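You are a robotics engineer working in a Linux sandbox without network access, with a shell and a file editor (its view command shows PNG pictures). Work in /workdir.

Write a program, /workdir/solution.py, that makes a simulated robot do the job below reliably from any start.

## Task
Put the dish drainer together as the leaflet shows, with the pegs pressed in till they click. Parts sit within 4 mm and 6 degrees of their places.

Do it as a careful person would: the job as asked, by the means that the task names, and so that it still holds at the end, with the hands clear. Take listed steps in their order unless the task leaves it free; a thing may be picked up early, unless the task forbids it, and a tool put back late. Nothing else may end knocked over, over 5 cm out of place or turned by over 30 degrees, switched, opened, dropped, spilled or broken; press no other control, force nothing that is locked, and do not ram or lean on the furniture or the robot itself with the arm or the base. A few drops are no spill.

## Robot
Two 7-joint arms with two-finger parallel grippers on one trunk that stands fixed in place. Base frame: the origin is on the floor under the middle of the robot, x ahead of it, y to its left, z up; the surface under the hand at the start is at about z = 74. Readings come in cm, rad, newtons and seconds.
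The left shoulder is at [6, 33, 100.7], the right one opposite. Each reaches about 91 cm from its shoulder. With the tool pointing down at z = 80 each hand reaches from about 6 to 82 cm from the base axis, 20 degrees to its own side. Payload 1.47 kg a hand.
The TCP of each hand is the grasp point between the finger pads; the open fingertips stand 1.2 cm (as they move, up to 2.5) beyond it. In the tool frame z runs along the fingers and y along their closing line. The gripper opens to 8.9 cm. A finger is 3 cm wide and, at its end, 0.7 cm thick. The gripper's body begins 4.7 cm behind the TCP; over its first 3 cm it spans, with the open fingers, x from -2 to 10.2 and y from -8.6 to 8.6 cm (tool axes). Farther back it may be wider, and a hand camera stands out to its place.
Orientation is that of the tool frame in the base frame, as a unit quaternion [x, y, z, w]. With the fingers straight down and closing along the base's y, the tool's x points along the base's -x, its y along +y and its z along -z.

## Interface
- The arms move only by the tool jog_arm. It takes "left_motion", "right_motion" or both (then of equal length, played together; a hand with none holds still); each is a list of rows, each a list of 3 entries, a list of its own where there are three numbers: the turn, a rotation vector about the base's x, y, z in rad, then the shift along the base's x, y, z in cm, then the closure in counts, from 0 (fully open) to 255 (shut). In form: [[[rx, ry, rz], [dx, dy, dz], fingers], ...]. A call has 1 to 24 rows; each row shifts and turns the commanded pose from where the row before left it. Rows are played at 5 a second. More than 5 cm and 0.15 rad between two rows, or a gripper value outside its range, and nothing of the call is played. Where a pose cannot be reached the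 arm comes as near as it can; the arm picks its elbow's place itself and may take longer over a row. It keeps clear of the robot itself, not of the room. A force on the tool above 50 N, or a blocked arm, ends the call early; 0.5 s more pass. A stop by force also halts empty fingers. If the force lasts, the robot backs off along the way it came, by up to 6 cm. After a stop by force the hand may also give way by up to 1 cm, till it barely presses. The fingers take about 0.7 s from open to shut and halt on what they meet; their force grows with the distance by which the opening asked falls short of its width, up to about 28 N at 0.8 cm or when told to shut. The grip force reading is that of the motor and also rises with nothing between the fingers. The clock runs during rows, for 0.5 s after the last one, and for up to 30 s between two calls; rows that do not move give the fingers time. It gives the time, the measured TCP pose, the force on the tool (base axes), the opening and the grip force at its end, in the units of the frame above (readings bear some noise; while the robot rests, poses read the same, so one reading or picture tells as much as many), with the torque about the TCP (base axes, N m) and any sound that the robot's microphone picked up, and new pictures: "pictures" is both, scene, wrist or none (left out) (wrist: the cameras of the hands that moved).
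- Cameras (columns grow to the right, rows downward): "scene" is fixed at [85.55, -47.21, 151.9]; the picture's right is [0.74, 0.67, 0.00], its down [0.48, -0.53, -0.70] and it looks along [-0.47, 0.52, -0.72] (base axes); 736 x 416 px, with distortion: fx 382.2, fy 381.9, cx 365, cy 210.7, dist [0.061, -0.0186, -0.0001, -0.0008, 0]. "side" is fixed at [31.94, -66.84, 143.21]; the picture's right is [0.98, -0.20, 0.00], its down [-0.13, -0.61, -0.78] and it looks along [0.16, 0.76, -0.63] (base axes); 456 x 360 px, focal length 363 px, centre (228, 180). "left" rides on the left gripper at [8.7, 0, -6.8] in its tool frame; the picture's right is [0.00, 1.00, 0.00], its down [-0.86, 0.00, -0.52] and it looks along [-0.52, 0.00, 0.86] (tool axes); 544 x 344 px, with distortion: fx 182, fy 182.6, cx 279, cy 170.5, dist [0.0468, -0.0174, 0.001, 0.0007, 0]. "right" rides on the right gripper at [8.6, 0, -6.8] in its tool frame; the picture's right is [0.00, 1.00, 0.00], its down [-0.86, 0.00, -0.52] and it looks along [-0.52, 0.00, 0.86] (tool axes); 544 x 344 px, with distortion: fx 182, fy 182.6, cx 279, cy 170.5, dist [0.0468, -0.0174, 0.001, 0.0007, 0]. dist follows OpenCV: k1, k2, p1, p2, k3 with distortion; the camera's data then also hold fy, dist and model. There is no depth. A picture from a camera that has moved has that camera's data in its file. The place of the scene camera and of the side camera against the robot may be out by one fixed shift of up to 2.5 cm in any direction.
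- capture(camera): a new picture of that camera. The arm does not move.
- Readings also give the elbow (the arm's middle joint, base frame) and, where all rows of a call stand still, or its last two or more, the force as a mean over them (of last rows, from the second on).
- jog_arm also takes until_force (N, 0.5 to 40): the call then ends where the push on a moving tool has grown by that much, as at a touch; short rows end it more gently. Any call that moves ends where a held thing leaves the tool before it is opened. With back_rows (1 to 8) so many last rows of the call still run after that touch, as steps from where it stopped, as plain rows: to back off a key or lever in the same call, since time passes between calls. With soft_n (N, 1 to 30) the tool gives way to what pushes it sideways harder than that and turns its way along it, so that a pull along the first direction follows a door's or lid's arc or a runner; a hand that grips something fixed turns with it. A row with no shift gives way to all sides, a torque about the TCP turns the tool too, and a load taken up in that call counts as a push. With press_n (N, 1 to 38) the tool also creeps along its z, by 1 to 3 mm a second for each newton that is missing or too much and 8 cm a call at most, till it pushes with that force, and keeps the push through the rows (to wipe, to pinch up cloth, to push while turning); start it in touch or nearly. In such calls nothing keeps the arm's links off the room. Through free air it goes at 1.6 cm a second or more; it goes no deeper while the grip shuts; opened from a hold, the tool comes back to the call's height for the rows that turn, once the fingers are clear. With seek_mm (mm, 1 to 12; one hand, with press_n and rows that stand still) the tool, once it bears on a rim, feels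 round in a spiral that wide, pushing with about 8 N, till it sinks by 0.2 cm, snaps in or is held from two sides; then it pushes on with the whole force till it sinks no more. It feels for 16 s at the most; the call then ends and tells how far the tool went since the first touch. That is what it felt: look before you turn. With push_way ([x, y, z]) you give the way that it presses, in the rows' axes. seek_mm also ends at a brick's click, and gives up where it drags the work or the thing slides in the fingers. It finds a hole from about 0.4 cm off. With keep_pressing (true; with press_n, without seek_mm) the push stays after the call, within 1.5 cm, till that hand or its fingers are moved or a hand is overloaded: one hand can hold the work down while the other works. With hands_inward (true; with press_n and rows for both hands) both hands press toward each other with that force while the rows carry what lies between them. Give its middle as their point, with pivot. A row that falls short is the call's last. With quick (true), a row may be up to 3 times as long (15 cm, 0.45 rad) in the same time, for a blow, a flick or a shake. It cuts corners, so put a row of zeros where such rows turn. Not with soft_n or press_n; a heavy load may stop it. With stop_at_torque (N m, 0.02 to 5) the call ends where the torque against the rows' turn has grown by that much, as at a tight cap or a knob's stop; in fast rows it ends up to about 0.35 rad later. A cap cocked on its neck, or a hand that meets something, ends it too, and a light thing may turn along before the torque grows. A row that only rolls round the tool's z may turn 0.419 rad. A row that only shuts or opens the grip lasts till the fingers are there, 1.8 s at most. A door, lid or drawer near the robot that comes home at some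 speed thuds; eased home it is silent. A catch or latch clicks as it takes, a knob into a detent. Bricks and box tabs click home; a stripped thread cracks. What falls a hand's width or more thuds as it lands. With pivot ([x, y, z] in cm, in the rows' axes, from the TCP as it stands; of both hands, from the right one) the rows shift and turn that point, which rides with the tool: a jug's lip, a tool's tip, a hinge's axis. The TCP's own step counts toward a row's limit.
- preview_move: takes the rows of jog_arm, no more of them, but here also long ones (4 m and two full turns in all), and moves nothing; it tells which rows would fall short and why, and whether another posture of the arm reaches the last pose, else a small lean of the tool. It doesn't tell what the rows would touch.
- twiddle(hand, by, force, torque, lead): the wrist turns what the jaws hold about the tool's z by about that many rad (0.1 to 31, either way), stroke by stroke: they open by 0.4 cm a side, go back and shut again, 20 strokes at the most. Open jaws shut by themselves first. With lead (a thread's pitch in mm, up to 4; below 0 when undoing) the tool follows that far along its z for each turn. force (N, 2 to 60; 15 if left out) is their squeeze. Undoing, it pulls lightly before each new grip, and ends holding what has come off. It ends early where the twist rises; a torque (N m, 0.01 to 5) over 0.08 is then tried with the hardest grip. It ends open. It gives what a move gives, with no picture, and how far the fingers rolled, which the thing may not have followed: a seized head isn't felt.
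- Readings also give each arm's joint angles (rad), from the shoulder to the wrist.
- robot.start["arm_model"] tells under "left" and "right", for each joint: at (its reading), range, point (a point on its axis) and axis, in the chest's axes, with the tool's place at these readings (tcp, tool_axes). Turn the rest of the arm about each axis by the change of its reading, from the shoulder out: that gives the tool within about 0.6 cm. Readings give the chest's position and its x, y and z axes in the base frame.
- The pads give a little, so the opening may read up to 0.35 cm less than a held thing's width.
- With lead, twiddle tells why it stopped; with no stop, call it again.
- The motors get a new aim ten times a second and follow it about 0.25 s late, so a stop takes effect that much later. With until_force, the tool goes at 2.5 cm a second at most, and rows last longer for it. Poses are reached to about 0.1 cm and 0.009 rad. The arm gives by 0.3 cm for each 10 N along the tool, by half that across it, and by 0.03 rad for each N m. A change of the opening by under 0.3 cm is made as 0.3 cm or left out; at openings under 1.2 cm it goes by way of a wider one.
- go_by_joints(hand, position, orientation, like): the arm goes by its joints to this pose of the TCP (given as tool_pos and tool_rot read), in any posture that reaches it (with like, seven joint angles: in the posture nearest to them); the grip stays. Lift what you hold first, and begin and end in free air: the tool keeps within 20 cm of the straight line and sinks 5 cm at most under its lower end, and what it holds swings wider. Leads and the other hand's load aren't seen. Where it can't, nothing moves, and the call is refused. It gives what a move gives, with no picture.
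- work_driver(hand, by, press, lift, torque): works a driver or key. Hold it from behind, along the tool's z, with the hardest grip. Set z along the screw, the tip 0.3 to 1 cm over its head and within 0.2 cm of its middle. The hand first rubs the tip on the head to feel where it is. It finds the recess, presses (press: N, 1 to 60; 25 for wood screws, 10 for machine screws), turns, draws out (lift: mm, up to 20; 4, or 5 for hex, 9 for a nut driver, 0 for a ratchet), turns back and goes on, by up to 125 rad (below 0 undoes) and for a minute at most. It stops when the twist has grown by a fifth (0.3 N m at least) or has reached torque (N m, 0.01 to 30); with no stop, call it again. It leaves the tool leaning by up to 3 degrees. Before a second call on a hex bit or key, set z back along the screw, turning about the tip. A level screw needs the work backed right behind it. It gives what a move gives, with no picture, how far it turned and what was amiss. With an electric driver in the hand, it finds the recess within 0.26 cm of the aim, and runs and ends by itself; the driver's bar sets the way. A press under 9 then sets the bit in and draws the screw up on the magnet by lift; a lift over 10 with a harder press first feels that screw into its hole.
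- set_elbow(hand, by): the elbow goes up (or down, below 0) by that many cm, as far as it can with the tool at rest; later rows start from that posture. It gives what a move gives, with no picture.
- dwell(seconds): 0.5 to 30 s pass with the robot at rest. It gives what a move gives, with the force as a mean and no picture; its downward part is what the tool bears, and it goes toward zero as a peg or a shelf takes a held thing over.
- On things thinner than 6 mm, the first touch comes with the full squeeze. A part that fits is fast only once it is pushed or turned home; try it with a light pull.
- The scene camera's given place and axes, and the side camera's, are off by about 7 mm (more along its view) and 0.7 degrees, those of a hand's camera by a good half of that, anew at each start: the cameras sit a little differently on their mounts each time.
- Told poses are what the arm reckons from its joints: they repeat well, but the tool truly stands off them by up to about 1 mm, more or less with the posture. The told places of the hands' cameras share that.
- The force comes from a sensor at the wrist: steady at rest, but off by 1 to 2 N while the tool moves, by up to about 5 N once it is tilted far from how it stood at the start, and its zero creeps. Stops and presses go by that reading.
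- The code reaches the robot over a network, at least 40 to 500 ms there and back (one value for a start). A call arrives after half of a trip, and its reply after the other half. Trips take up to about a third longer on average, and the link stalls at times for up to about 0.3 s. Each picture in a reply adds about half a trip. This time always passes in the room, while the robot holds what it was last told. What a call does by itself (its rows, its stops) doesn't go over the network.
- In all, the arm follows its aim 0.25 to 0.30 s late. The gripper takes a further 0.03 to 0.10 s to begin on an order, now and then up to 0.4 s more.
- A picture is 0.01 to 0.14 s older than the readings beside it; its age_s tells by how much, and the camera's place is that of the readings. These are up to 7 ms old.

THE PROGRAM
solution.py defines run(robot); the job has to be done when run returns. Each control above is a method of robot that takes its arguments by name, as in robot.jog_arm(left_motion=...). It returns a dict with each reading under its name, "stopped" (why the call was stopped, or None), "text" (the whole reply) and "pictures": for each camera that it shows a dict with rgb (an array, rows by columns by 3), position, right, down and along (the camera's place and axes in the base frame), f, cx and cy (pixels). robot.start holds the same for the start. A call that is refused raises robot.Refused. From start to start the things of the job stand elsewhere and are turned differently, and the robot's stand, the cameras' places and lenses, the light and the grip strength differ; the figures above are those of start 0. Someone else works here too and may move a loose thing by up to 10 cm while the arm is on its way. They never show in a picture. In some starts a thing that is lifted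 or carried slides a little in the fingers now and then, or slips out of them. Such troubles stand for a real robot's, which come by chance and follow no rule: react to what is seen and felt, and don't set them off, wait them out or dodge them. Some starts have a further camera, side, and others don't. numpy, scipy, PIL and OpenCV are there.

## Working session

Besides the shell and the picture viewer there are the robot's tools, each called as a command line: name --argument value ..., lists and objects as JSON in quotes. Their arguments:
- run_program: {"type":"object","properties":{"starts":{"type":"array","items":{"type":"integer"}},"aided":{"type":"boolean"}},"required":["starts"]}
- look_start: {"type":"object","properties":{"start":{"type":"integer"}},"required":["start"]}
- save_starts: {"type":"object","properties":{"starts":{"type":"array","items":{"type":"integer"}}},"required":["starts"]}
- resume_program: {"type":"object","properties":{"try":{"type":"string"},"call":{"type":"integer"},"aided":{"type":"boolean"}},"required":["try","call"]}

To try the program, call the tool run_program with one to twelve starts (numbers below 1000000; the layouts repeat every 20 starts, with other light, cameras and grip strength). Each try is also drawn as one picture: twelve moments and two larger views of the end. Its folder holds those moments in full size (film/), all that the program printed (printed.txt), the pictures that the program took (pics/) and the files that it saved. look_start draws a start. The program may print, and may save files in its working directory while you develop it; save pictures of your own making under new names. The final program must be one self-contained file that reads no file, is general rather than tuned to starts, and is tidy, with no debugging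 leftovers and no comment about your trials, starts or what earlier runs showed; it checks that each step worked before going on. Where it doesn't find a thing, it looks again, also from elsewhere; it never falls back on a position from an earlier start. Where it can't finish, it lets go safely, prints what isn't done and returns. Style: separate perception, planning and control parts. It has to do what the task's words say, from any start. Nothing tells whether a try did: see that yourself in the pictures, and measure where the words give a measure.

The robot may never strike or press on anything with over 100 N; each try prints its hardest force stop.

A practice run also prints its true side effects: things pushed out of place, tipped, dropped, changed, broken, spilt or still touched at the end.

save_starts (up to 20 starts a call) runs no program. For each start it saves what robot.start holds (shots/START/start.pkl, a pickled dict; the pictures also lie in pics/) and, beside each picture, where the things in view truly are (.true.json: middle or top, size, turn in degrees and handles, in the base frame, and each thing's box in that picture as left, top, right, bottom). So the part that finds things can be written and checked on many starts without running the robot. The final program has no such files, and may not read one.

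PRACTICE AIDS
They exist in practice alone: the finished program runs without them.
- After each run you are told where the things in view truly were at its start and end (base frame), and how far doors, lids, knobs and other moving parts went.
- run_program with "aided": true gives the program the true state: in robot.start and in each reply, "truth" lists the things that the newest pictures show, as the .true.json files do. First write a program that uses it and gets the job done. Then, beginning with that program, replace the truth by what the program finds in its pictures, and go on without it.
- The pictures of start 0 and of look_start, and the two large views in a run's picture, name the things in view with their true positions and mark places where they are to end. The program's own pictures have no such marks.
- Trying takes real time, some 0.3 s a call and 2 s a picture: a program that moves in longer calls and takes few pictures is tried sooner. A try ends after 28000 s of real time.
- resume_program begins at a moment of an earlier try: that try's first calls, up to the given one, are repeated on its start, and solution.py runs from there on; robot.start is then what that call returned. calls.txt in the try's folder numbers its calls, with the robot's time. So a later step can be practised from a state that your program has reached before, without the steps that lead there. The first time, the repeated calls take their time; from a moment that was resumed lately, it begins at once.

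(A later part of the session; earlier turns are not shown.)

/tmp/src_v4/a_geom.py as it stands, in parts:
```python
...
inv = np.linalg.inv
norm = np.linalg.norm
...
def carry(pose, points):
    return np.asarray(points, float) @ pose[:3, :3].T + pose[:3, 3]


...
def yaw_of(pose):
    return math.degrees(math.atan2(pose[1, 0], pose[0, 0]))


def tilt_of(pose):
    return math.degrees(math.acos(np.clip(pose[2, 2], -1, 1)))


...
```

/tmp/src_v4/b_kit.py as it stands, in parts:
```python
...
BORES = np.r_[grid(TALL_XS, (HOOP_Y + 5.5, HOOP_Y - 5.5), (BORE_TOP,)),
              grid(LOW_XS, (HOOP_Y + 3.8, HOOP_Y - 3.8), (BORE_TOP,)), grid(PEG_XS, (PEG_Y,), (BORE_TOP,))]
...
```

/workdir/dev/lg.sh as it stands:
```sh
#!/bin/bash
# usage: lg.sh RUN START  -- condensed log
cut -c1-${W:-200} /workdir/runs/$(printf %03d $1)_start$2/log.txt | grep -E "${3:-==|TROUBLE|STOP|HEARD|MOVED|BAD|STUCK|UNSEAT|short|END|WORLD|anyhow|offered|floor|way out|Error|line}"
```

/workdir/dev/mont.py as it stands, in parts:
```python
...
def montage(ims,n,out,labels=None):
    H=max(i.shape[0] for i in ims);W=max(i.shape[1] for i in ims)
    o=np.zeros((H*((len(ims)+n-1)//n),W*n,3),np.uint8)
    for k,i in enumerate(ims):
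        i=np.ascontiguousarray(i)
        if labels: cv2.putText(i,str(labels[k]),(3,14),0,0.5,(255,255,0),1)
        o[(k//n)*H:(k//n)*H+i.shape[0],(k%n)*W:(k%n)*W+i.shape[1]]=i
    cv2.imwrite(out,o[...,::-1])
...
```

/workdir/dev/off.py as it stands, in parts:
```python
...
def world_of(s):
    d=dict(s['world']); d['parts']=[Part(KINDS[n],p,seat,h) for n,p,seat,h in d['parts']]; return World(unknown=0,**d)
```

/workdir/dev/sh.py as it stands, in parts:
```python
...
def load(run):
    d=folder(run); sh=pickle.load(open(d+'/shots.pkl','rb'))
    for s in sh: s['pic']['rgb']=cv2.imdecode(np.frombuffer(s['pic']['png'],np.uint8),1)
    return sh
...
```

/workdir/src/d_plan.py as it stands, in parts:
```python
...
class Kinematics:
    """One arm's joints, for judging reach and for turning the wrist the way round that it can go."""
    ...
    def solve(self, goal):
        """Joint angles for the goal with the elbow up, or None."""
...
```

View /workdir/runs/025_start44/film.png

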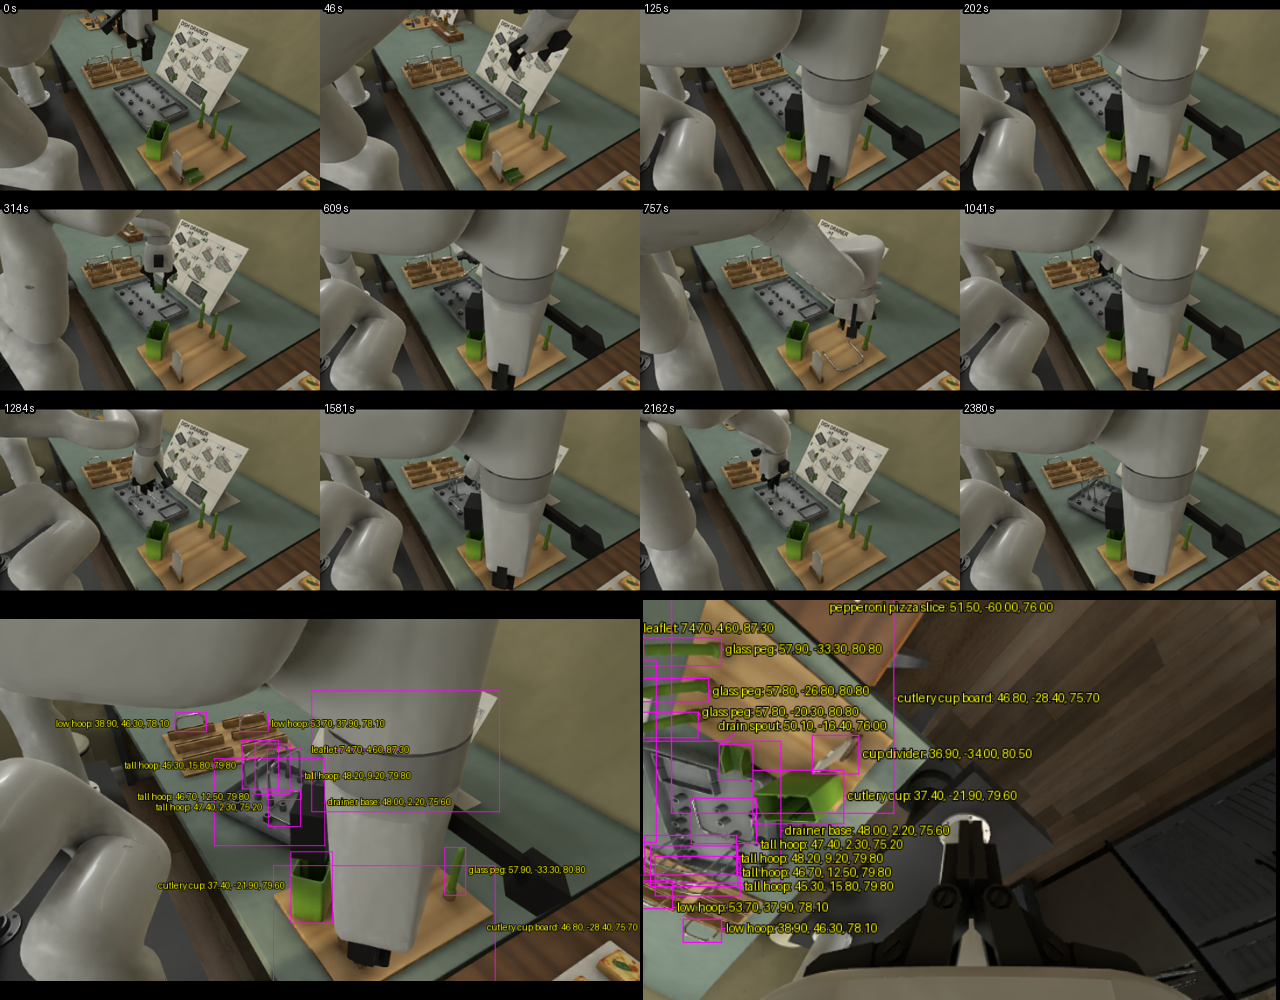

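```bash
cd /workdir/dev && export OMP_NUM_THREADS=1 && cat off.py; cat sh.py; head -5 ../runs/025_start44/calls.txt | cut -c1-300; python3 - <<'EOF'
from off import *
sh=load('25.44')
for i,s in enumerate(sh):
    if s['call']>620: print(i,s['tag'],s['hand'][0],s['call'],end=' | ')
EOF
```

```text
import sys,time; sys.path.insert(0,'/workdir/dev')
from sh import *
exec(''.join(open('/workdir/'+f).read() for f in ['src/a_geom.py','src/b_kit.py','src/c_perception.py','src/d_plan.py','src/e_control.py','src/f_job.py','dev/truthworld.py','dev/hooks.py']))
np.set_printoptions(precision=3,suppress=True,linewidth=200)
D['echo']=True
CAM={'left':Camera(),'right':Camera()}
def view(s):
    v=View(s['pic'],s['tool'],s['opening'],CAM[s['hand']]); v.s=s; return v
def setup(sh):
    B={}
    for h in CAM:
        CAM[h]=Camera(); learn_table([view(s) for s in sh if s['tag']=='over' and s['hand']==h],74)
        vs=[view(s) for s in sh if s['tag']=='calib' and s['hand']==h]; B[h]=calibrate(vs,tbase(vs[0].s))
    return B
def show(v,marks,pose,size=150,sc=3):
    u=v.project(carry(pose,marks.points)) if len(marks.points) else v.project(pose[:3,3][None]); im=draw(v,u,(255,0,0),sc=sc); draw(v,marks.pixels,(0,255,255),im,sc)
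    c=((u.min(0)+u.max(0))/2*sc).astype(int); return cv2.getRectSubPix(im,(size*sc,size*sc),(float(c[0]),float(c[1])))
def tbase(s):
    t=[t for t in s['truth'] if t['name']=='drainer base'][0]; return upright(*t['centre'][:2],74,t['yaw'])
def draw(v,pts,col,im=None,sc=3,box=None):
    if im is None: im=cv2.resize(v.s['pic']['rgb'],None,fx=sc,fy=sc,interpolation=cv2.INTER_CUBIC)
    for u in pts:
        if np.isfinite(u).all() and abs(u).max()<5000: cv2.circle(im,(int((u[0]+0.5)*sc*4),int((u[1]+0.5)*sc*4)),4,col,-1,cv2.LINE_AA,2)
    return im
def old(run):
    out=[]
    for s in pickle.load(open(f'/workdir/runs/{run:03d}_start0/shots.pkl','rb')):
        h=s['cam']; r=s['read']; out.append(dict(tag=s['tag'],hand=h,pic=s['pic'],truth=s['truth'],tool=frame(Rotation.from_quat(r[h+'_tool_rot']).as_matrix(),r[h+'_tool_pos']),opening=r[h+'_opening']))
    return out

KINDS={k.name:k for k,_ in STEPS}
def view2(s):
    if 'rgb' not in s['pic']: s['pic']['rgb']=cv2.imdecode(np.frombuffer(s['pic']['png'],np.uint8),1)
    v=View(s['pic'],s['tool'],s['opening'],Camera(s['mount'],np.r_[HUE_AXES@s['tab'][:2],s['tab'][2]] if 'cast' in s else s['tab'],True)); v.s=s; return v
def world_of(s):
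    d=dict(s['world']); d['parts']=[Part(KINDS[n],p,seat,h) for n,p,seat,h in d['parts']]; return World(unknown=0,**d)
import pickle,cv2,numpy as np,sys,re,glob
sys.path.insert(0,'/workdir/dev')
from mont import montage
def folder(run):
    a=str(run).split('.'); return glob.glob(f'/workdir/runs/{int(a[0]):03d}_start'+(a[1] if len(a)>1 else '*'))[0]
def load(run):
    d=folder(run); sh=pickle.load(open(d+'/shots.pkl','rb'))
    for s in sh: s['pic']['rgb']=cv2.imdecode(np.frombuffer(s['pic']['png'],np.uint8),1)
    return sh
if __name__=='__main__':
    sel=[s for s in load(sys.argv[1]) if re.fullmatch(sys.argv[2],s['tag'])]
    n=int(sys.argv[3]); sc=float(sys.argv[4]); crop=list(map(int,sys.argv[5].split(','))) if len(sys.argv)>5 else [0,0,9999,9999]
    montage([cv2.resize(s['pic']['rgb'][crop[1]:crop[3],crop[0]:crop[2]],None,fx=sc,fy=sc,interpolation=cv2.INTER_CUBIC) for s in sel],n,'/tmp/a.png',[s['tag'] for s in sel])
1 3.2 s jog_arm
2 6.5 s jog_arm
3 8.8 s jog_arm
4 12.2 s jog_arm
5 13.3 s jog_arm
150 4tal_Rsearch l 630 | 151 4tal_Rsearch l 634 | 152 4tal_Rsearch l 640 | 153 4tal_Rsearch l 646 | 154 4tal_Rsearch l 652 | 155 4tal_Rsearch l 656 | 156 4tal_Rclose l 661 | 157 4tal_Rclose l 665 | 158 4tal_Rclose l 672 | 159 4tal_Rclose l 679 | 160 4tal_Rclose l 683 | 161 4tal_Rclose l 690 | 162 4tal_see r 701 | 163 4tal_see r 706 | 164 4tal_see r 712 | 165 4tal_pre r 717 | 166 4tal_Rover l 732 | 167 4tal_Rover l 738 | 168 4tal_Rover l 744 | 169 4tal_Rover r 751 | 170 4tal_Rover r 754 | 171 4tal_Rover r 758 | 172 4tal_Rrebase r 762 | 173 4tal_Rrebase r 766 | 174 4tal_Rrebase r 769 | 175 4tal_Rboard r 772 | 176 4tal_Rboard r 776 | 177 4tal_Rboard r 780 | 178 4tal_Rboard r 783 | 179 4tal_Rboard r 785 | 180 4tal_Rboard l 794 | 181 4tal_Rboard l 798 | 182 4tal_Rboard l 804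 | 183 4tal_Rboard l 810 | 184 4tal_Rboard l 814 | 185 4tal_Rsearch l 818 | 186 4tal_Rsearch l 822 | 187 4tal_Rsearch l 826 | 188 4tal_Rsearch l 830 | 189 4tal_Rsearch l 836 | 190 4tal_Rsearch l 840 | 191 4tal_Rclose l 845 | 192 4tal_Rclose l 849 | 193 4tal_Rclose l 856 | 194 4tal_Rclose l 863 | 195 4tal_Rclose l 869 | 196 4tal_Rclose l 874 | 197 4tal_see r 886 | 198 4tal_see r 891 | 199 4tal_see r 895 | 200 4tal_pre r 900 | 201 4tal_Rover l 914 | 202 4tal_Rover l 920 | 203 4tal_Rover l 926 | 204 4tal_Rover r 933 | 205 4tal_Rover r 936 | 206 4tal_Rover r 940 | 207 4tal_Rrebase r 943 | 208 4tal_Rrebase r 946 | 209 4tal_Rrebase r 949 | 210 4tal_Rboard r 952 | 211 4tal_Rboard r 956 | 212 4tal_Rboard r 960 | 213 4tal_Rboard r 962 | 214 4tal_Rboard r 965 | 215 4tal_Rboard l 975 | 216 4tal_Rboard l 979 | 217 4tal_Rboard l 985 | 218 4tal_Rboard l 991 | 219 4tal_Rboard l 995 | 220 4tal_Rsearch l 999 | 221 4tal_Rsearch l 1003 | 222 4tal_Rsearch l 1007 | 223 4tal_Rsearch l 1011 | 224 4tal_Rsearch l 1017 | 225 4tal_Rsearch l 1021 | 226 4tal_Rclose l 1026 | 227 4tal_Rclose l 1030 | 228 4tal_Rclose l 1037 | 229 4tal_Rclose l 1044 | 230 4tal_Rclose l 1050 | 231 4tal_Rclose l 1055 | 232 4tal_see l 1060 | 233 4tal_see l 1067 | 234 4tal_see l 1074 | 235 4tal_pre l 1084 | 236 4tal_at l 1087 | 237 4tal_lift l 1095 | 238 4tal_Rsearch l 1102 | 239 4tal_Rsearch l 1106 | 240 4tal_Rsearch l 1110 | 241 4tal_Rsearch l 1114 | 242 4tal_Rsearch l 1120 | 243 4tal_Rsearch l 1124 | 244 4tal_Rclose l 1129 | 245 4tal_Rclose l 1134 | 246 4tal_Rclose l 1140 | 247 4tal_Rclose l 1147 | 248 4tal_Rclose l 1154 | 249 4tal_Rclose l 1158 | 250 4tal_see r 1171 | 251 4tal_see r 1178 | 252 4tal_see r 1184 | 253 4tal_pre r 1192 | 254 4tal_at r 1195 | 255 4tal_lift r 1198 | 256 4tal_Rsearch l 1208 | 257 4tal_Rsearch l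 1212 | 258 4tal_Rsearch l 1218 | 259 4tal_Rsearch l 1224 | 260 4tal_Rsearch l 1230 | 261 4tal_Rsearch l 1234 | 262 4tal_Rclose r 1246 | 263 4tal_Rclose r 1248 | 264 4tal_Rclose r 1250 | 265 4tal_Rclose r 1253 | 266 4tal_Rclose r 1256 | 267 4tal_Rclose r 1259 | 268 4tal_see l 1269 | 269 4tal_see l 1278 | 270 4tal_see l 1287 | 
```

```bash
cd /workdir/dev && export OMP_NUM_THREADS=1 && python3 - <<'EOF'
from off import *
sh=load('25.44')
ids=[158,164,236,237,254,255]
montage([cv2.resize(sh[i]['pic']['rgb'],None,fx=1.4,fy=1.4,interpolation=cv2.INTER_CUBIC) for i in ids],2,'/tmp/a.png',[sh[i]['tag'] for i in ids])
for i in (165,200,235,253):
    w=world_of(sh[i]); p=[p for p in w.parts if p.astray][0]; q=inv(w.base)@p.pose
    wire=carry(q,p.kind.pieces[0]); print(i,wire[0],wire[-1],carry(q,(0,0,9.5)))
    d=norm(wire[:,None,:2]-BORES[None,:,:2],axis=2).min(0); print(d.round(2))
    print('  tool',(inv(w.base)@sh[i]['tool'])[:3,3], yaw_of(inv(w.base)@sh[i]['tool']), sh[i]['opening'])
EOF
grep -n "4tal" ../runs/025_start44/log.txt | head -3; W=260 ./lg.sh 25 44 '.' | sed -n '/== 4tal_ right cost 2.0/,+8p;/== 4tal_ left cost 2.9/,+10p' | head -40
```

```text
165 [4.024 3.154 1.234] [ 4.409 -7.663  3.196] [-5.276 -2.608  2.129]
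[10.65  8.21  8.02  4.62  6.17  1.03  5.59  2.58  3.76  3.84  3.68  3.98  6.49  0.48  1.11]
  tool [ 1.337 -7.733  8.05 ] -177.80411798802007 2.08
200 [ 4.347 -7.734  3.196] [4.086 3.094 1.278] [-5.279 -2.575  2.087]
[10.67  8.22  8.03  4.62  6.17  1.02  5.59  2.58  3.79  3.81  3.73  3.92  6.44  0.49  1.18]
  tool [ 1.347 -7.838  8.14 ] -178.22421112339023 1.89
235 [ 4.394 -7.704  3.108] [4.092 3.128 1.212] [-5.253 -2.542  2.223]
[10.66  8.25  8.01  4.65  6.14  1.05  5.55  2.55  3.76  3.85  3.7   3.95  6.49  0.45  1.13]
  tool [ 0.286 -7.794  8.1  ] 1.5497892006723355 1.98
253 [  5.039 -10.531   3.573] [5.844 0.167 1.145] [-4.028 -4.431  2.531]
[13.22  9.59 10.68  6.    8.73  2.42  7.78  1.18  6.22  1.36  6.51  1.1   7.23  1.25  3.1 ]
  tool [  4.795 -10.507   8.71 ] 175.67933184741386 1.89
200:== 4tal_ left cost 0.0 lean 20 w 0.6 at [0.  0.  9.5] fitting True aside False t 1115.5 call 602
208:TROUBLE 4tal_hover the tall hoop slipped out of the fingers call 624
211:== 4tal_ right cost 2.0 lean 0 w 0.6 at [-5.5   0.    2.96] fitting False aside False t 1264.1 call 690
== 4tal_ right cost 2.0 lean 0 w 0.6 at [-5.5   0.    2.96] fitting False aside False t 1264.1 call 690
 part see 120 131 [-0.    0.03  0.03] T d=[-0.01  0.06  0.03] yaw=-89.3 tilt=90/90.5
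   latest 46 49
 part pre 147 170 [ 0.01 -0.04 -0.04] T d=[-0.01  0.11  0.06] yaw=-89.2 tilt=90/90.4
   latest 30 37
TROUBLE 4tal_pre the hand met something on its way to the tall hoop call 721
rect base [(1.66, array([49.,  4.]), -90)]
rect wood [(1.55, array([46., 38.]), 0), (1.21, array([ 46., -28.]), 3)]
leaflet 1.524 [65.  4.] 3.0
== 4tal_ left cost 2.9 lean 0 w 0.6 at [5.5  0.   4.14] fitting False aside False t 1928.9 call 1055
 part see 117 140 [-0.01  0.03  0.03] T d=[ 0.02 -0.1   0.03] yaw=-89.0 tilt=90/89.6
   latest 33 41
 part pre 152 182 [-0.    0.02 -0.  ] T d=[ 0.03 -0.12  0.04] yaw=-88.9 tilt=90/90.2
   latest 34 42
 part at 183 219 [-0.   -0.02 -0.  ] T d=[ 0.03 -0.1   0.04] yaw=-88.8 tilt=90/90.3
   latest 35 38
 grip 0.58 27.3 [ 0.3 -2.5 -1. ]
 held lift 0.58 prior T d=[ 0.06 -1.14  0.04] yaw=-84.9 tilt=92/90.3 BAD | 14/40 [-0.08  0.02 -0.02] [ 0.4 -0.1] | 11/37 [-0.08  0.03 -0.02] [ 0.4 -0.1] | 38/39 [-0.04 -1.32  0.43] [ 2.  -0.3] -> T d=[ 0.13  0.15 -0.39] yaw=-84.3 tilt=92/92.3 BAD
== hand over to right cost 0.3 fitting True w 0.6 at [0.  0.  9.5] leans 61 61 call 1095
  STOP 1096 give stopped in row 5 (left hand): the held thing left the tool; the commanded pose is now the measured one 0.0 1.89 [41.03, 3.61, 93.5] [24.06, -51.99, 107.98]
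== 4tal_ left cost 2.9 lean 0 w 0.6 at [5.5 0.  6.5] fitting False aside False t 2288.6 call 1259
 part see 80 123 [ 0.02  0.02 -0.03] T d=[ -5.48   0.61 -11.51] yaw=-28.0 tilt=90/85.8 BAD
   latest 15 39
  ELBOW 1292 see jog_arm left [32.19, 20.21, 107.0] [-2.559, -1.232, 2.351, 0.412, -1.979, -1.251, 1.929]
  ELBOW 1293 see set_elbow left [31.9, 19.9, 107.4] [-2.546, -1.216, 2.354, 0.45, -1.979, -1.243, 1.908]
TROUBLE 4tal_see the robot refused a move: row 1 steps farther than a row can; nothing moved call 1293
  ELBOW 1294 over jog_arm left [31.1, 19.0, 108.42] [-2.468, -1.227, 2.03, 0.539, -1.676, -1.321, 1.848]
TROUBLE 4tal_Rover the robot refused a move: row 1 steps farther than a row can; nothing moved call 1294
  ELBOW 1295 over jog_arm left [31.5, 19.51, 108.19] [-2.491, -1.234, 2.021, 0.485, -1.672, -1.335, 1.881]
TROUBLE 4tal_RRover the robot refused a move: row 1 steps farther than a row can; nothing moved call 1295
  ELBOW 1296 over jog_arm left [31.5, 19.61, 108.38] [-2.492, -1.229, 2.016, 0.478, -1.67, -1.344, 1.888]
```

View /tmp/a.png

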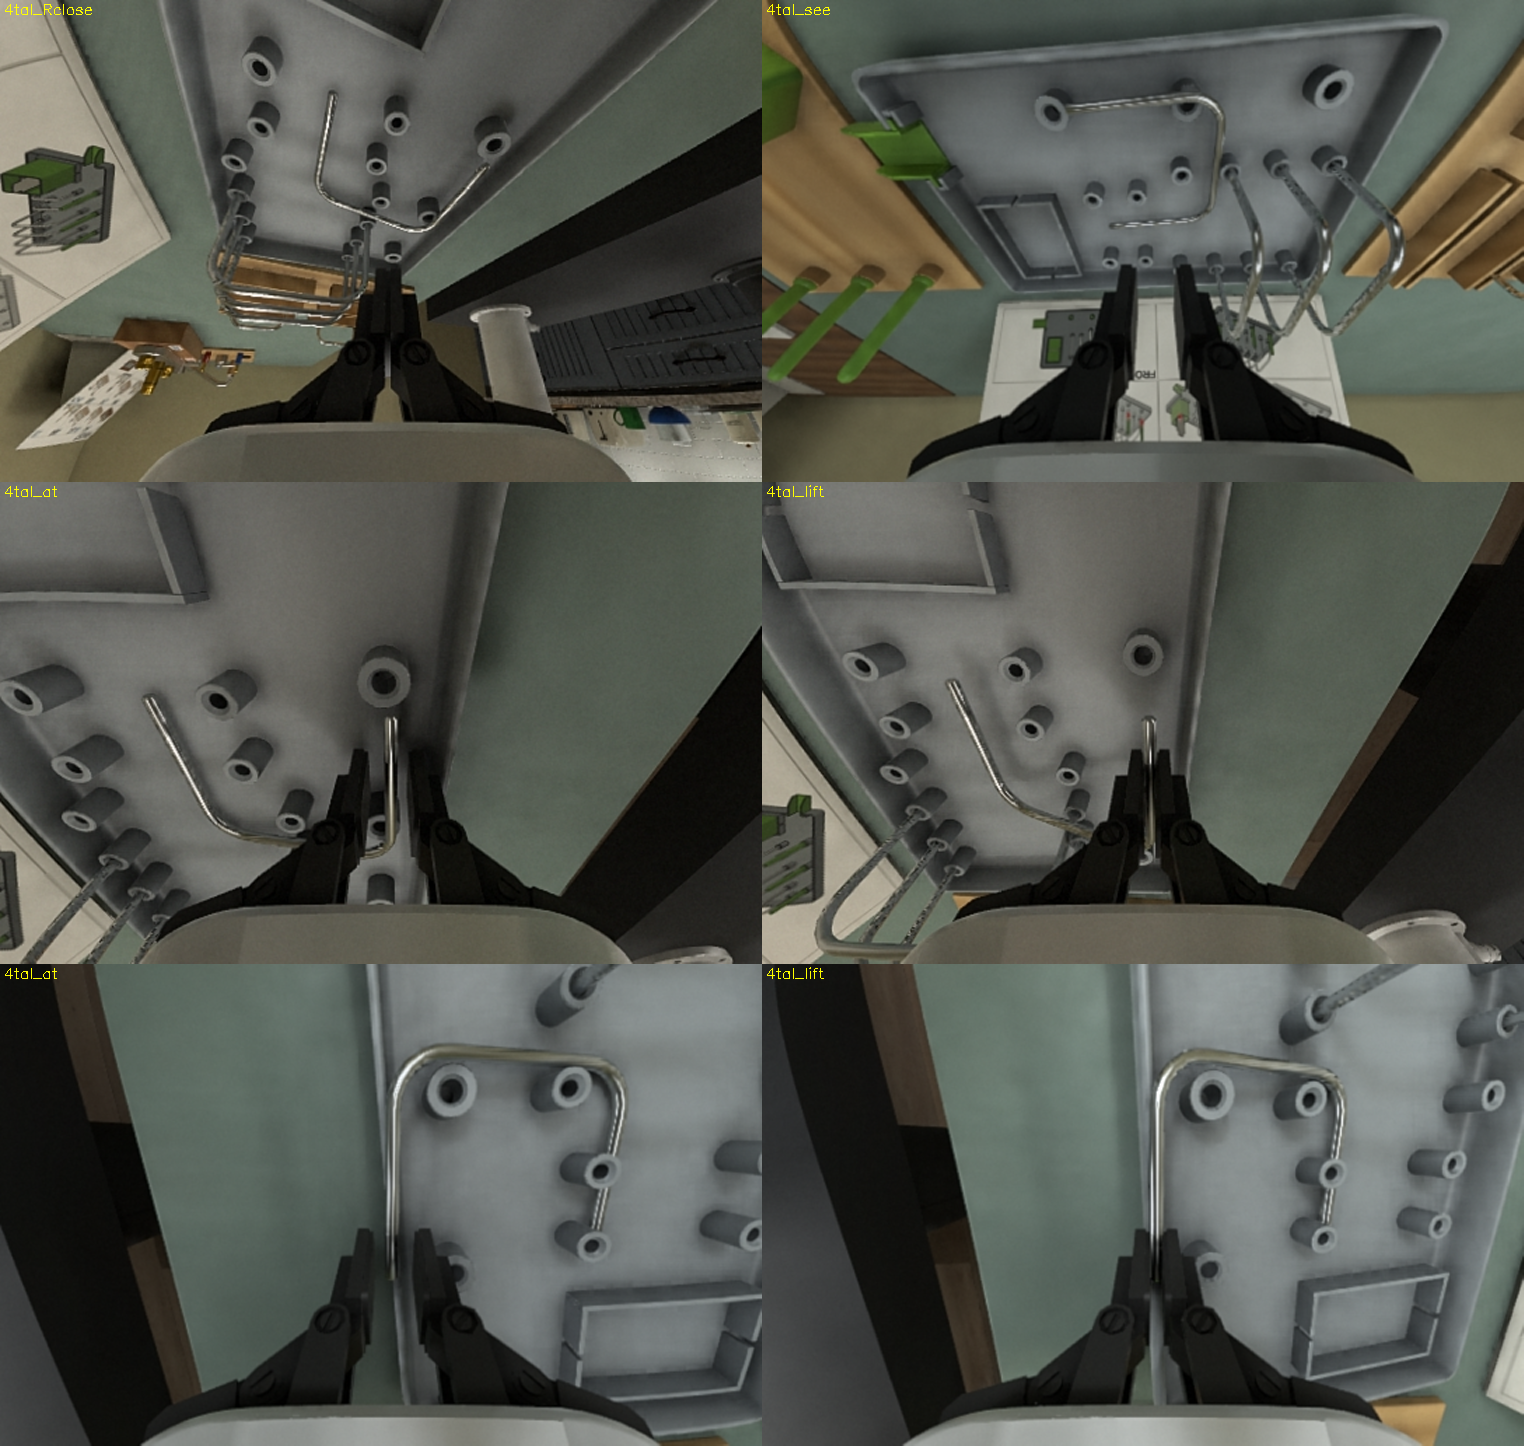

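```bash
cd /workdir/dev && export OMP_NUM_THREADS=1 && python3 - <<'EOF'
from q2 import *
sh=load('25.44')
st=pickle.load(open('/workdir/shots/44/start.pkl','rb')) if glob.glob('/workdir/shots/44') else st
A={h:Kinematics(st,h) for h in('left','right')}
print(A['left'].limits)
for s in sh[250:]:
    j=A[s['hand']].solve(s['tool']); print(s['tag'],s['hand'],s['call'],s['tool'][:3,3],round(180-tilt_of(s['tool'])),round(yaw_of(s['tool'])),None if j is None else j.round(2))
EOF
sed -n 1255,1295p ../runs/025_start44/calls.txt | tr '\n' ';'; for s in 109 89 125 41 63 22 146; do echo $s; ./lg.sh 25 $s 'ELBOW|short|TROUBLE|STOP' | head -12; done
```

```text
[[-3.054  3.054]
 [-2.025  2.059]
 [-3.054  3.054]
 [-0.052  3.159]
 [-3.054  3.054]
 [-1.658  3.107]
 [-3.054  3.054]]
4tal_see right 1171 [43.78  3.4  88.88] 12 -91 [0.72 0.19 0.   2.09 0.24 0.74 2.15]
4tal_see right 1178 [42.86  2.55 86.36] 12 44 [ 0.77  0.41  0.    1.78  0.    1.16 -0.  ]
4tal_see right 1184 [45.15  3.49 86.31] 12 179 [ 0.79  0.25  0.    2.08 -0.24  0.67 -2.15]
4tal_pre right 1192 [38.29 -1.02 82.71] 17 88 [ 0.74  0.09  0.    2.46  0.51  0.43 -1.24]
4tal_at right 1195 [38.33 -1.07 78.9 ] 17 88 [ 0.77  0.19  0.    2.45  0.64  0.34 -1.36]
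4tal_lift right 1198 [38.34 -0.99 82.34] 17 88 [ 0.74  0.1   0.    2.45  0.52  0.43 -1.25]
4tal_Rsearch left 1208 [47.88  5.79 94.16] 17 98 [0.49 0.01 0.   2.16 0.32 0.82 1.99]
4tal_Rsearch left 1212 [47.75 -0.33 94.82] 3 38 [ 0.69  0.22  0.    1.82 -0.05  1.09  1.37]
4tal_Rsearch left 1218 [53.79 -0.2  94.18] 17 -7 [0.56 0.66 0.   1.15 0.12 1.59 0.42]
4tal_Rsearch left 1224 [48.04  1.69 94.81] 3 -67 [ 0.63  0.16  0.    1.91  0.03  1.03 -0.56]
4tal_Rsearch left 1230 [46.65 -4.38 94.21] 17 -112 [ 0.85  0.39  0.    1.59 -0.28  1.3  -1.01]
4tal_Rsearch left 1234 [49.86  0.69 94.81] 3 -172 [ 0.62  0.29  0.    1.71  0.04  1.17 -2.4 ]
4tal_Rclose right 1246 [ 54.83 -13.37  92.51] 27 -107 [0.26 0.09 0.   2.16 0.62 0.73 1.7 ]
4tal_Rclose right 1248 [56.4  -5.36 91.33] 2 -48 [0.49 0.4  0.   1.66 0.04 1.08 1.3 ]
4tal_Rclose right 1250 [59.45 -6.18 91.17] 15 -2 [0.42 0.71 0.   1.16 0.12 1.51 0.43]
4tal_Rclose right 1253 [56.45 -6.99 91.41] 2 58 [ 0.48  0.39  0.    1.68 -0.02  1.09 -0.51]
4tal_Rclose right 1256 [55.37  1.36 92.54] 27 103 [ 0.77  0.7   0.    1.18 -0.4   1.52 -0.95]
4tal_Rclose right 1259 [57.95 -6.5  91.31] 2 163 [ 0.48  0.41  0.    1.67 -0.03  1.04 -2.35]
4tal_see left 1269 [57.19 -7.42 86.  ] 12 98 [0.63 0.62 0.   1.53 0.2  0.85 2.21]
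4tal_see left 1278 [55.91 -5.23 86.01] 12 -38 [ 0.65  0.87  0.    1.03  0.    1.45 -0.  ]
4tal_see left 1287 [58.36 -5.86 86.  ] 12 -173 [ 0.68  0.62  0.    1.54 -0.2   0.85 -2.21]
1255 2283.2 s jog_arm;1256 2283.5 s capture;1257 2286.8 s jog_arm;1258 2288.6 s set_elbow;1259 2288.9 s capture;1260 2299.4 s jog_arm;1261 2302.8 s jog_arm;1262 2304.7 s jog_arm;1263 2305.9 s set_elbow;1264 2309.4 s jog_arm;1265 2311.1 s set_elbow;1266 2313.5 s jog_arm;1267 2314.8 s set_elbow;1268 2317.4 s jog_arm;1269 2317.8 s capture;1270 2319.4 s set_elbow;1271 2322.8 s jog_arm;1272 2324.0 s set_elbow;1273 2328.1 s jog_arm;1274 2329.5 s set_elbow;1275 2332.3 s jog_arm;1276 2333.7 s set_elbow;1277 2336.3 s jog_arm;1278 2336.7 s capture;1279 2338.2 s set_elbow;1280 2341.7 s jog_arm;1281 2343.1 s set_elbow;1282 2347.8 s jog_arm;1283 2349.6 s set_elbow;1284 2352.5 s jog_arm;1285 2353.9 s set_elbow;1286 2356.5 s jog_arm;1287 2356.9 s capture;1288 2358.5 s jog_arm;1289 2359.9 s set_elbow;1290 2363.5 s jog_arm;1291 2364.7 s set_elbow;1292 2367.8 s jog_arm;1293 2369.1 s set_elbow;1294 2371.1 s jog_arm;1295 2372.9 s jog_arm;109
TROUBLE 4tal_pre the tall hoop isn't where it was call 304
89
125
  STOP 428 near stopped in row 2 (right hand): it sank and bears again, or is held from two sides; the commanded pose is now the measured one 1.8 5.59 [45.34, 5.41, 101.49] [42.42, -10.84, 84.17]
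41
  ELBOW 123 hover jog_arm right [33.3, -23.31, 107.5] [0.319, 1.162, 0.12, 0.686, -0.211, 1.176, 0.698]
  ELBOW 128 near jog_arm right [33.59, -22.99, 105.72] [0.326, 1.225, 0.115, 0.595, -0.208, 1.216, 0.689]
  ELBOW 129 near jog_arm right [33.6, -23.2, 105.88] [0.321, 1.22, 0.12, 0.599, -0.202, 1.22, 0.684]
  ELBOW 130 near jog_arm right [33.61, -23.1, 105.91] [0.323, 1.218, 0.12, 0.606, -0.204, 1.213, 0.688]
  ELBOW 131 near jog_arm right [33.71, -23.11, 105.5] [0.323, 1.232, 0.119, 0.578, -0.202, 1.229, 0.682]
  ELBOW 132 near jog_arm right [33.59, -23.11, 105.59] [0.323, 1.23, 0.119, 0.585, -0.202, 1.223, 0.684]
  ELBOW 133 near jog_arm right [33.59, -23.19, 105.98] [0.319, 1.215, 0.12, 0.607, -0.202, 1.215, 0.686]
  ELBOW 134 near jog_arm right [33.6, -23.12, 105.49] [0.325, 1.234, 0.119, 0.576, -0.202, 1.227, 0.684]
  ELBOW 135 near jog_arm right [33.68, -23.1, 105.31] [0.323, 1.239, 0.119, 0.586, -0.202, 1.213, 0.686]
  ELBOW 136 near jog_arm right [33.62, -23.01, 105.5] [0.326, 1.234, 0.117, 0.548, -0.199, 1.255, 0.679]
  ELBOW 139 near jog_arm right [33.8, -22.7, 103.51] [0.333, 1.302, 0.112, 0.45, -0.195, 1.29, 0.672]
  ELBOW 140 near jog_arm right [33.82, -22.8, 103.61] [0.332, 1.295, 0.112, 0.478, -0.195, 1.271, 0.674]
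63
TROUBLE 0spo_at the fingers missed the spout call 124
  STOP 303 lift stopped in row 5 (left hand): the held thing left the tool; the commanded pose is now the measured one 0.0 4.6 [44.13, 26.22, 88.48] [24.13, -51.88, 107.94]
TROUBLE 2tal_lift the tall hoop slipped out of the fingers call 303
  STOP 462 hover stopped in row 10 (left hand): the held thing left the tool; the commanded pose is now the measured one 0.0 4.6 [51.64, 8.77, 98.65] [23.96, -52.04, 108.03]
TROUBLE 4tal_hover the tall hoop slipped out of the fingers call 462
  ELBOW 555 see jog_arm left [20.8, 8.81, 109.79] [-1.983, -1.134, 2.323, 0.831, 0.087, 1.723, 0.45]
  ELBOW 556 see set_elbow left [23.59, 11.58, 111.6] [-2.218, -1.021, 2.927, 0.817, -0.391, 1.763, 0.646]
  ELBOW 557 see jog_arm left [23.2, 10.7, 110.21] [-2.171, -1.075, 2.833, 0.88, -0.302, 1.66, 0.665]
  ELBOW 559 pre jog_arm left [23.2, 10.72, 110.4] [-2.171, -1.068, 2.833, 0.888, -0.302, 1.656, 0.665]
  ELBOW 560 pre jog_arm left [21.01, 9.7, 111.6] [-2.044, -1.042, 2.58, 1.206, -0.126, 1.391, 0.602]
  ELBOW 562 at jog_arm left [21.01, 9.61, 111.39] [-2.04, -1.052, 2.576, 1.197, -0.133, 1.395, 0.6]
  ELBOW 563 at jog_arm left [20.8, 9.61, 111.59] [-2.035, -1.044, 2.576, 1.215, -0.131, 1.379, 0.606]
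22
  STOP 428 near stopped in row 2 (right hand): it sank and bears again, or is held from two sides; the commanded pose is now the measured one 1.81 5.6 [50.35, -4.74, 101.39] [47.72, -21.01, 83.29]
146
  STOP 195 lift stopped in row 5 (left hand): the held thing left the tool; the commanded pose is now the measured one 0.0 4.59 [47.43, 27.09, 88.42] [24.12, -51.94, 107.99]
TROUBLE 2tal_lift the tall hoop slipped out of the fingers call 195
  STOP 307 hover stopped in row 12 (left hand): the held thing left the tool; the commanded pose is now the measured one 0.0 4.59 [51.13, 13.4, 94.88] [24.01, -51.95, 108.05]
TROUBLE 5low_hover the low hoop slipped out of the fingers call 307
```

```bash
cd /workdir && W=200 dev/lg.sh 25 109 '.' | grep -B8 -A3 TROUBLE | head -30; W=200 dev/lg.sh 25 63 '.' | grep -B9 -A1 'missed the spout' | head -30; W=200 dev/lg.sh 25 109 '==|MOVED|grip' | head -12
```

```text
  side base 83 87 [ 0.17  0.14 -0.03] T d=[-0.15 -0.1 ] yaw=-0.5
 held near 0.55 prior T d=[-0.04  0.02  0.06] yaw=0.4 tilt=0/0.5 | 29/33 [-0.01  0.06  0.03] [0.1 0.1] | 51/55 [-0.02  0.07  0.03] [0.2 0.2] | 53/56 [-0.11  0.13 -0.01] [0.7 0.4] -> T d=[-0.03 -0.03  
 in [0 0] [0.13 0.05 0.  ] call 293
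  side base 100 107 [ 0.03 -0.04 -0.04] T d=[-0.02  0.08] yaw=-0.5
 stands tall hoop out 49 68 [-0.02  0.05 -0.08] T d=[ 0.06 -0.    0.1 ] yaw=-0.6 tilt=0/0.5
== 4tal_ left cost 0.0 lean 20 w 0.6 at [0.  0.  9.5] fitting True aside False t 558.9 call 297
 part pre 13 29 [ 0.02  0.04 -0.02] T d=[-0.03 -0.06  0.02] yaw=-0.3 tilt=0/0.4
   latest 15 31
TROUBLE 4tal_pre the tall hoop isn't where it was call 304
rect base [(1.49, array([ 41., -10.]), 18)]
rect wood [(1.69, array([42., 30.]), 0), (1.28, array([ 42., -38.]), 0)]
leaflet 1.836 [62. -9.] 3.0
== 0spo_ right cost 1.2 lean 0 w 3.4 at [0.3 0.  1.3] fitting True aside False t 161.3 call 99
 part see 293 344 [-0.02 -0.01  0.02] T d=[-0.04  0.   -0.01] yaw=-0.3 tilt=0/0.0
   latest 72 88
 part pre 353 418 [ 0. -0. -0.] T d=[-0.05  0.01 -0.01] yaw=-0.3 tilt=0/0.0
   latest 58 74
  MOVED drain spout [ 53.6 -49.1  76. ] [ 52.6 -43.9  76. ] -118.0 0 0spo_at call 120
 part at 354 543 [ 0. -0.  0.] T d=[-4.13 -3.37 -0.01] yaw=0.7 tilt=0/0.0 BAD
   latest 1 125
 grip 0.0 23.1 [0.  0.  0.2]
TROUBLE 0spo_at the fingers missed the spout call 124
rect base [(1.71, array([49., -9.]), -90)]
== 0spo_ right cost 2.1 lean 17 w 3.4 at [0.4 0.  1.2] fitting False aside True t 168.4 call 91
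 grip 3.41 28.0 [ 2.9 -0.4  2.3]
== 0spo_ right cost 1.5 lean 20 w 3.4 at [0.81 0.   1.3 ] fitting True aside False t 260.3 call 135
 grip 3.41 27.8 [ 0.5 -0.2  0.3]
  MOVED drain spout [ 22.3 -10.9  79.9] [ 22.3 -10.8  75.9] -161.0 4 0spo_out call 184
== 1tal_ left cost 0.0 lean 20 w 0.6 at [0.  0.  9.5] fitting True aside False t 351.7 call 185
 grip 0.55 26.5 [0.4 0.5 0. ]
== straighten -0.1
== 2tal_ left cost 0.0 lean 20 w 0.6 at [0.  0.  9.5] fitting True aside False t 432.1 call 229
 grip 0.55 26.2 [ 0.   0.3 -0.2]
== 3tal_ left cost 0.0 lean 20 w 0.6 at [0.  0.  9.5] fitting True aside False t 495.9 call 263
 grip 0.55 26.5 [0.  0.7 0.1]
```

```bash
cd /workdir && export OMP_NUM_THREADS=1 && cat src/a_geom.py | sed -n 1,113p; cat runs/02[25]_start*/log.txt | grep -B1 '^   latest' | grep -v '^--' | paste - - | awk '{n=NF; m=$(n-1); s=$n; if (s>25 && m<0.3*s) print}' | cut -c1-170 | head -30
```

```text
"""Assembles the dish drainer in the leaflet's order: spout, tall hoops, low hoops, cup, divider, pegs.

Sections: geometry, the kit and the gripper (models), perception, planning, control, the job.
Lengths are in cm. A pose is a 4 x 4 matrix in the robot's base frame.
"""
import copy
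import functools
import itertools
import math
from dataclasses import dataclass, field, replace

import cv2
import numpy as np
from scipy import ndimage
from scipy.spatial import cKDTree
from scipy.spatial.transform import Rotation


# ======================================================================================== geometry

UP = np.array([0.0, 0.0, 1.0])
inv = np.linalg.inv
norm = np.linalg.norm


def rotation(vector):
    return cv2.Rodrigues(np.asarray(vector, float))[0]


def rotvec(matrix):
    return Rotation.from_matrix(matrix[:3, :3]).as_rotvec()


def frame(matrix=np.eye(3), origin=(0, 0, 0)):
    pose = np.eye(4)
    pose[:3, :3], pose[:3, 3] = matrix, origin
    return pose


def shift(x=0.0, y=0.0, z=0.0):
    return frame(origin=(x, y, z))


def turn(axis, degrees):
    return frame(rotation(np.eye(3)["xyz".index(axis)] * math.radians(degrees)))


def upright(x, y, z, yaw):
    return shift(x, y, z) @ turn("z", yaw)


def nudge(six):
    """The small pose change given by a rotation vector and a shift."""
    return frame(rotation(six[:3]), six[3:])


def carry(pose, points):
    return np.asarray(points, float) @ pose[:3, :3].T + pose[:3, 3]


def raised(pose, height):
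    return shift(z=height) @ pose


def yaw_of(pose):
    return math.degrees(math.atan2(pose[1, 0], pose[0, 0]))


def tilt_of(pose):
    return math.degrees(math.acos(np.clip(pose[2, 2], -1, 1)))


def angle_between(a, b):
    return math.degrees(norm(rotvec(a @ inv(b))))


def gap(a, b):
    return norm(a[:3, 3] - b[:3, 3])


def unit(vectors):
    return vectors / np.maximum(norm(vectors, axis=-1, keepdims=True), 1e-9)


def grid(*axes):
    return np.array(list(itertools.product(*axes)), float)


def span(low, high, step):
    return np.linspace(low, high, max(2, math.ceil(abs(high - low) / step) + 1))


def box_skin(xs, ys, zs, step=0.5, lid=True):
    """Points on the four sides of a box, and on its top if it has a lid."""
    points = grid(span(*xs, step), span(*ys, step), span(*zs, step))
    return points[np.isin(points[:, 0], xs) | np.isin(points[:, 1], ys) | lid & (points[:, 2] == zs[1])]


def ring(radius, z, count=16):
    a = np.arange(count) * 2 * math.pi / count
    return np.c_[radius * np.cos(a), radius * np.sin(a), np.full(count, z)]


def box_distance(points, boxes):
    """Distance of each point from the nearest of some axis-aligned boxes (rows of low and high corner)."""
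    outside = np.maximum(boxes[None, :, 0] - points[:, None], points[:, None] - boxes[None, :, 1])
    return norm(np.maximum(outside, 0), axis=2).min(axis=1)


def distances(points, cloud):
    """Distance of each point from the nearest point of a cloud."""
    return cKDTree(cloud).query(points)[0]

 part at 321 515 [-0.  0. -0.] T d=[0.76 7.39 0.01] yaw=13.8 tilt=0/0.0 BAD	   latest 0 157
 part see 25 176 [-0.28 -0.21  0.05] T d=[ 4.24 -1.35 -0.04] yaw=-1.2 tilt=3/0.5 BAD	   latest 4 40
 part at 354 543 [ 0. -0.  0.] T d=[-4.13 -3.37 -0.01] yaw=0.7 tilt=0/0.0 BAD	   latest 1 125
 part at 255 371 [-0.    0.03 -0.01] T d=[ 0.05 -0.22 -0.01] yaw=0.3 tilt=0/0.2	   latest 8 52
```

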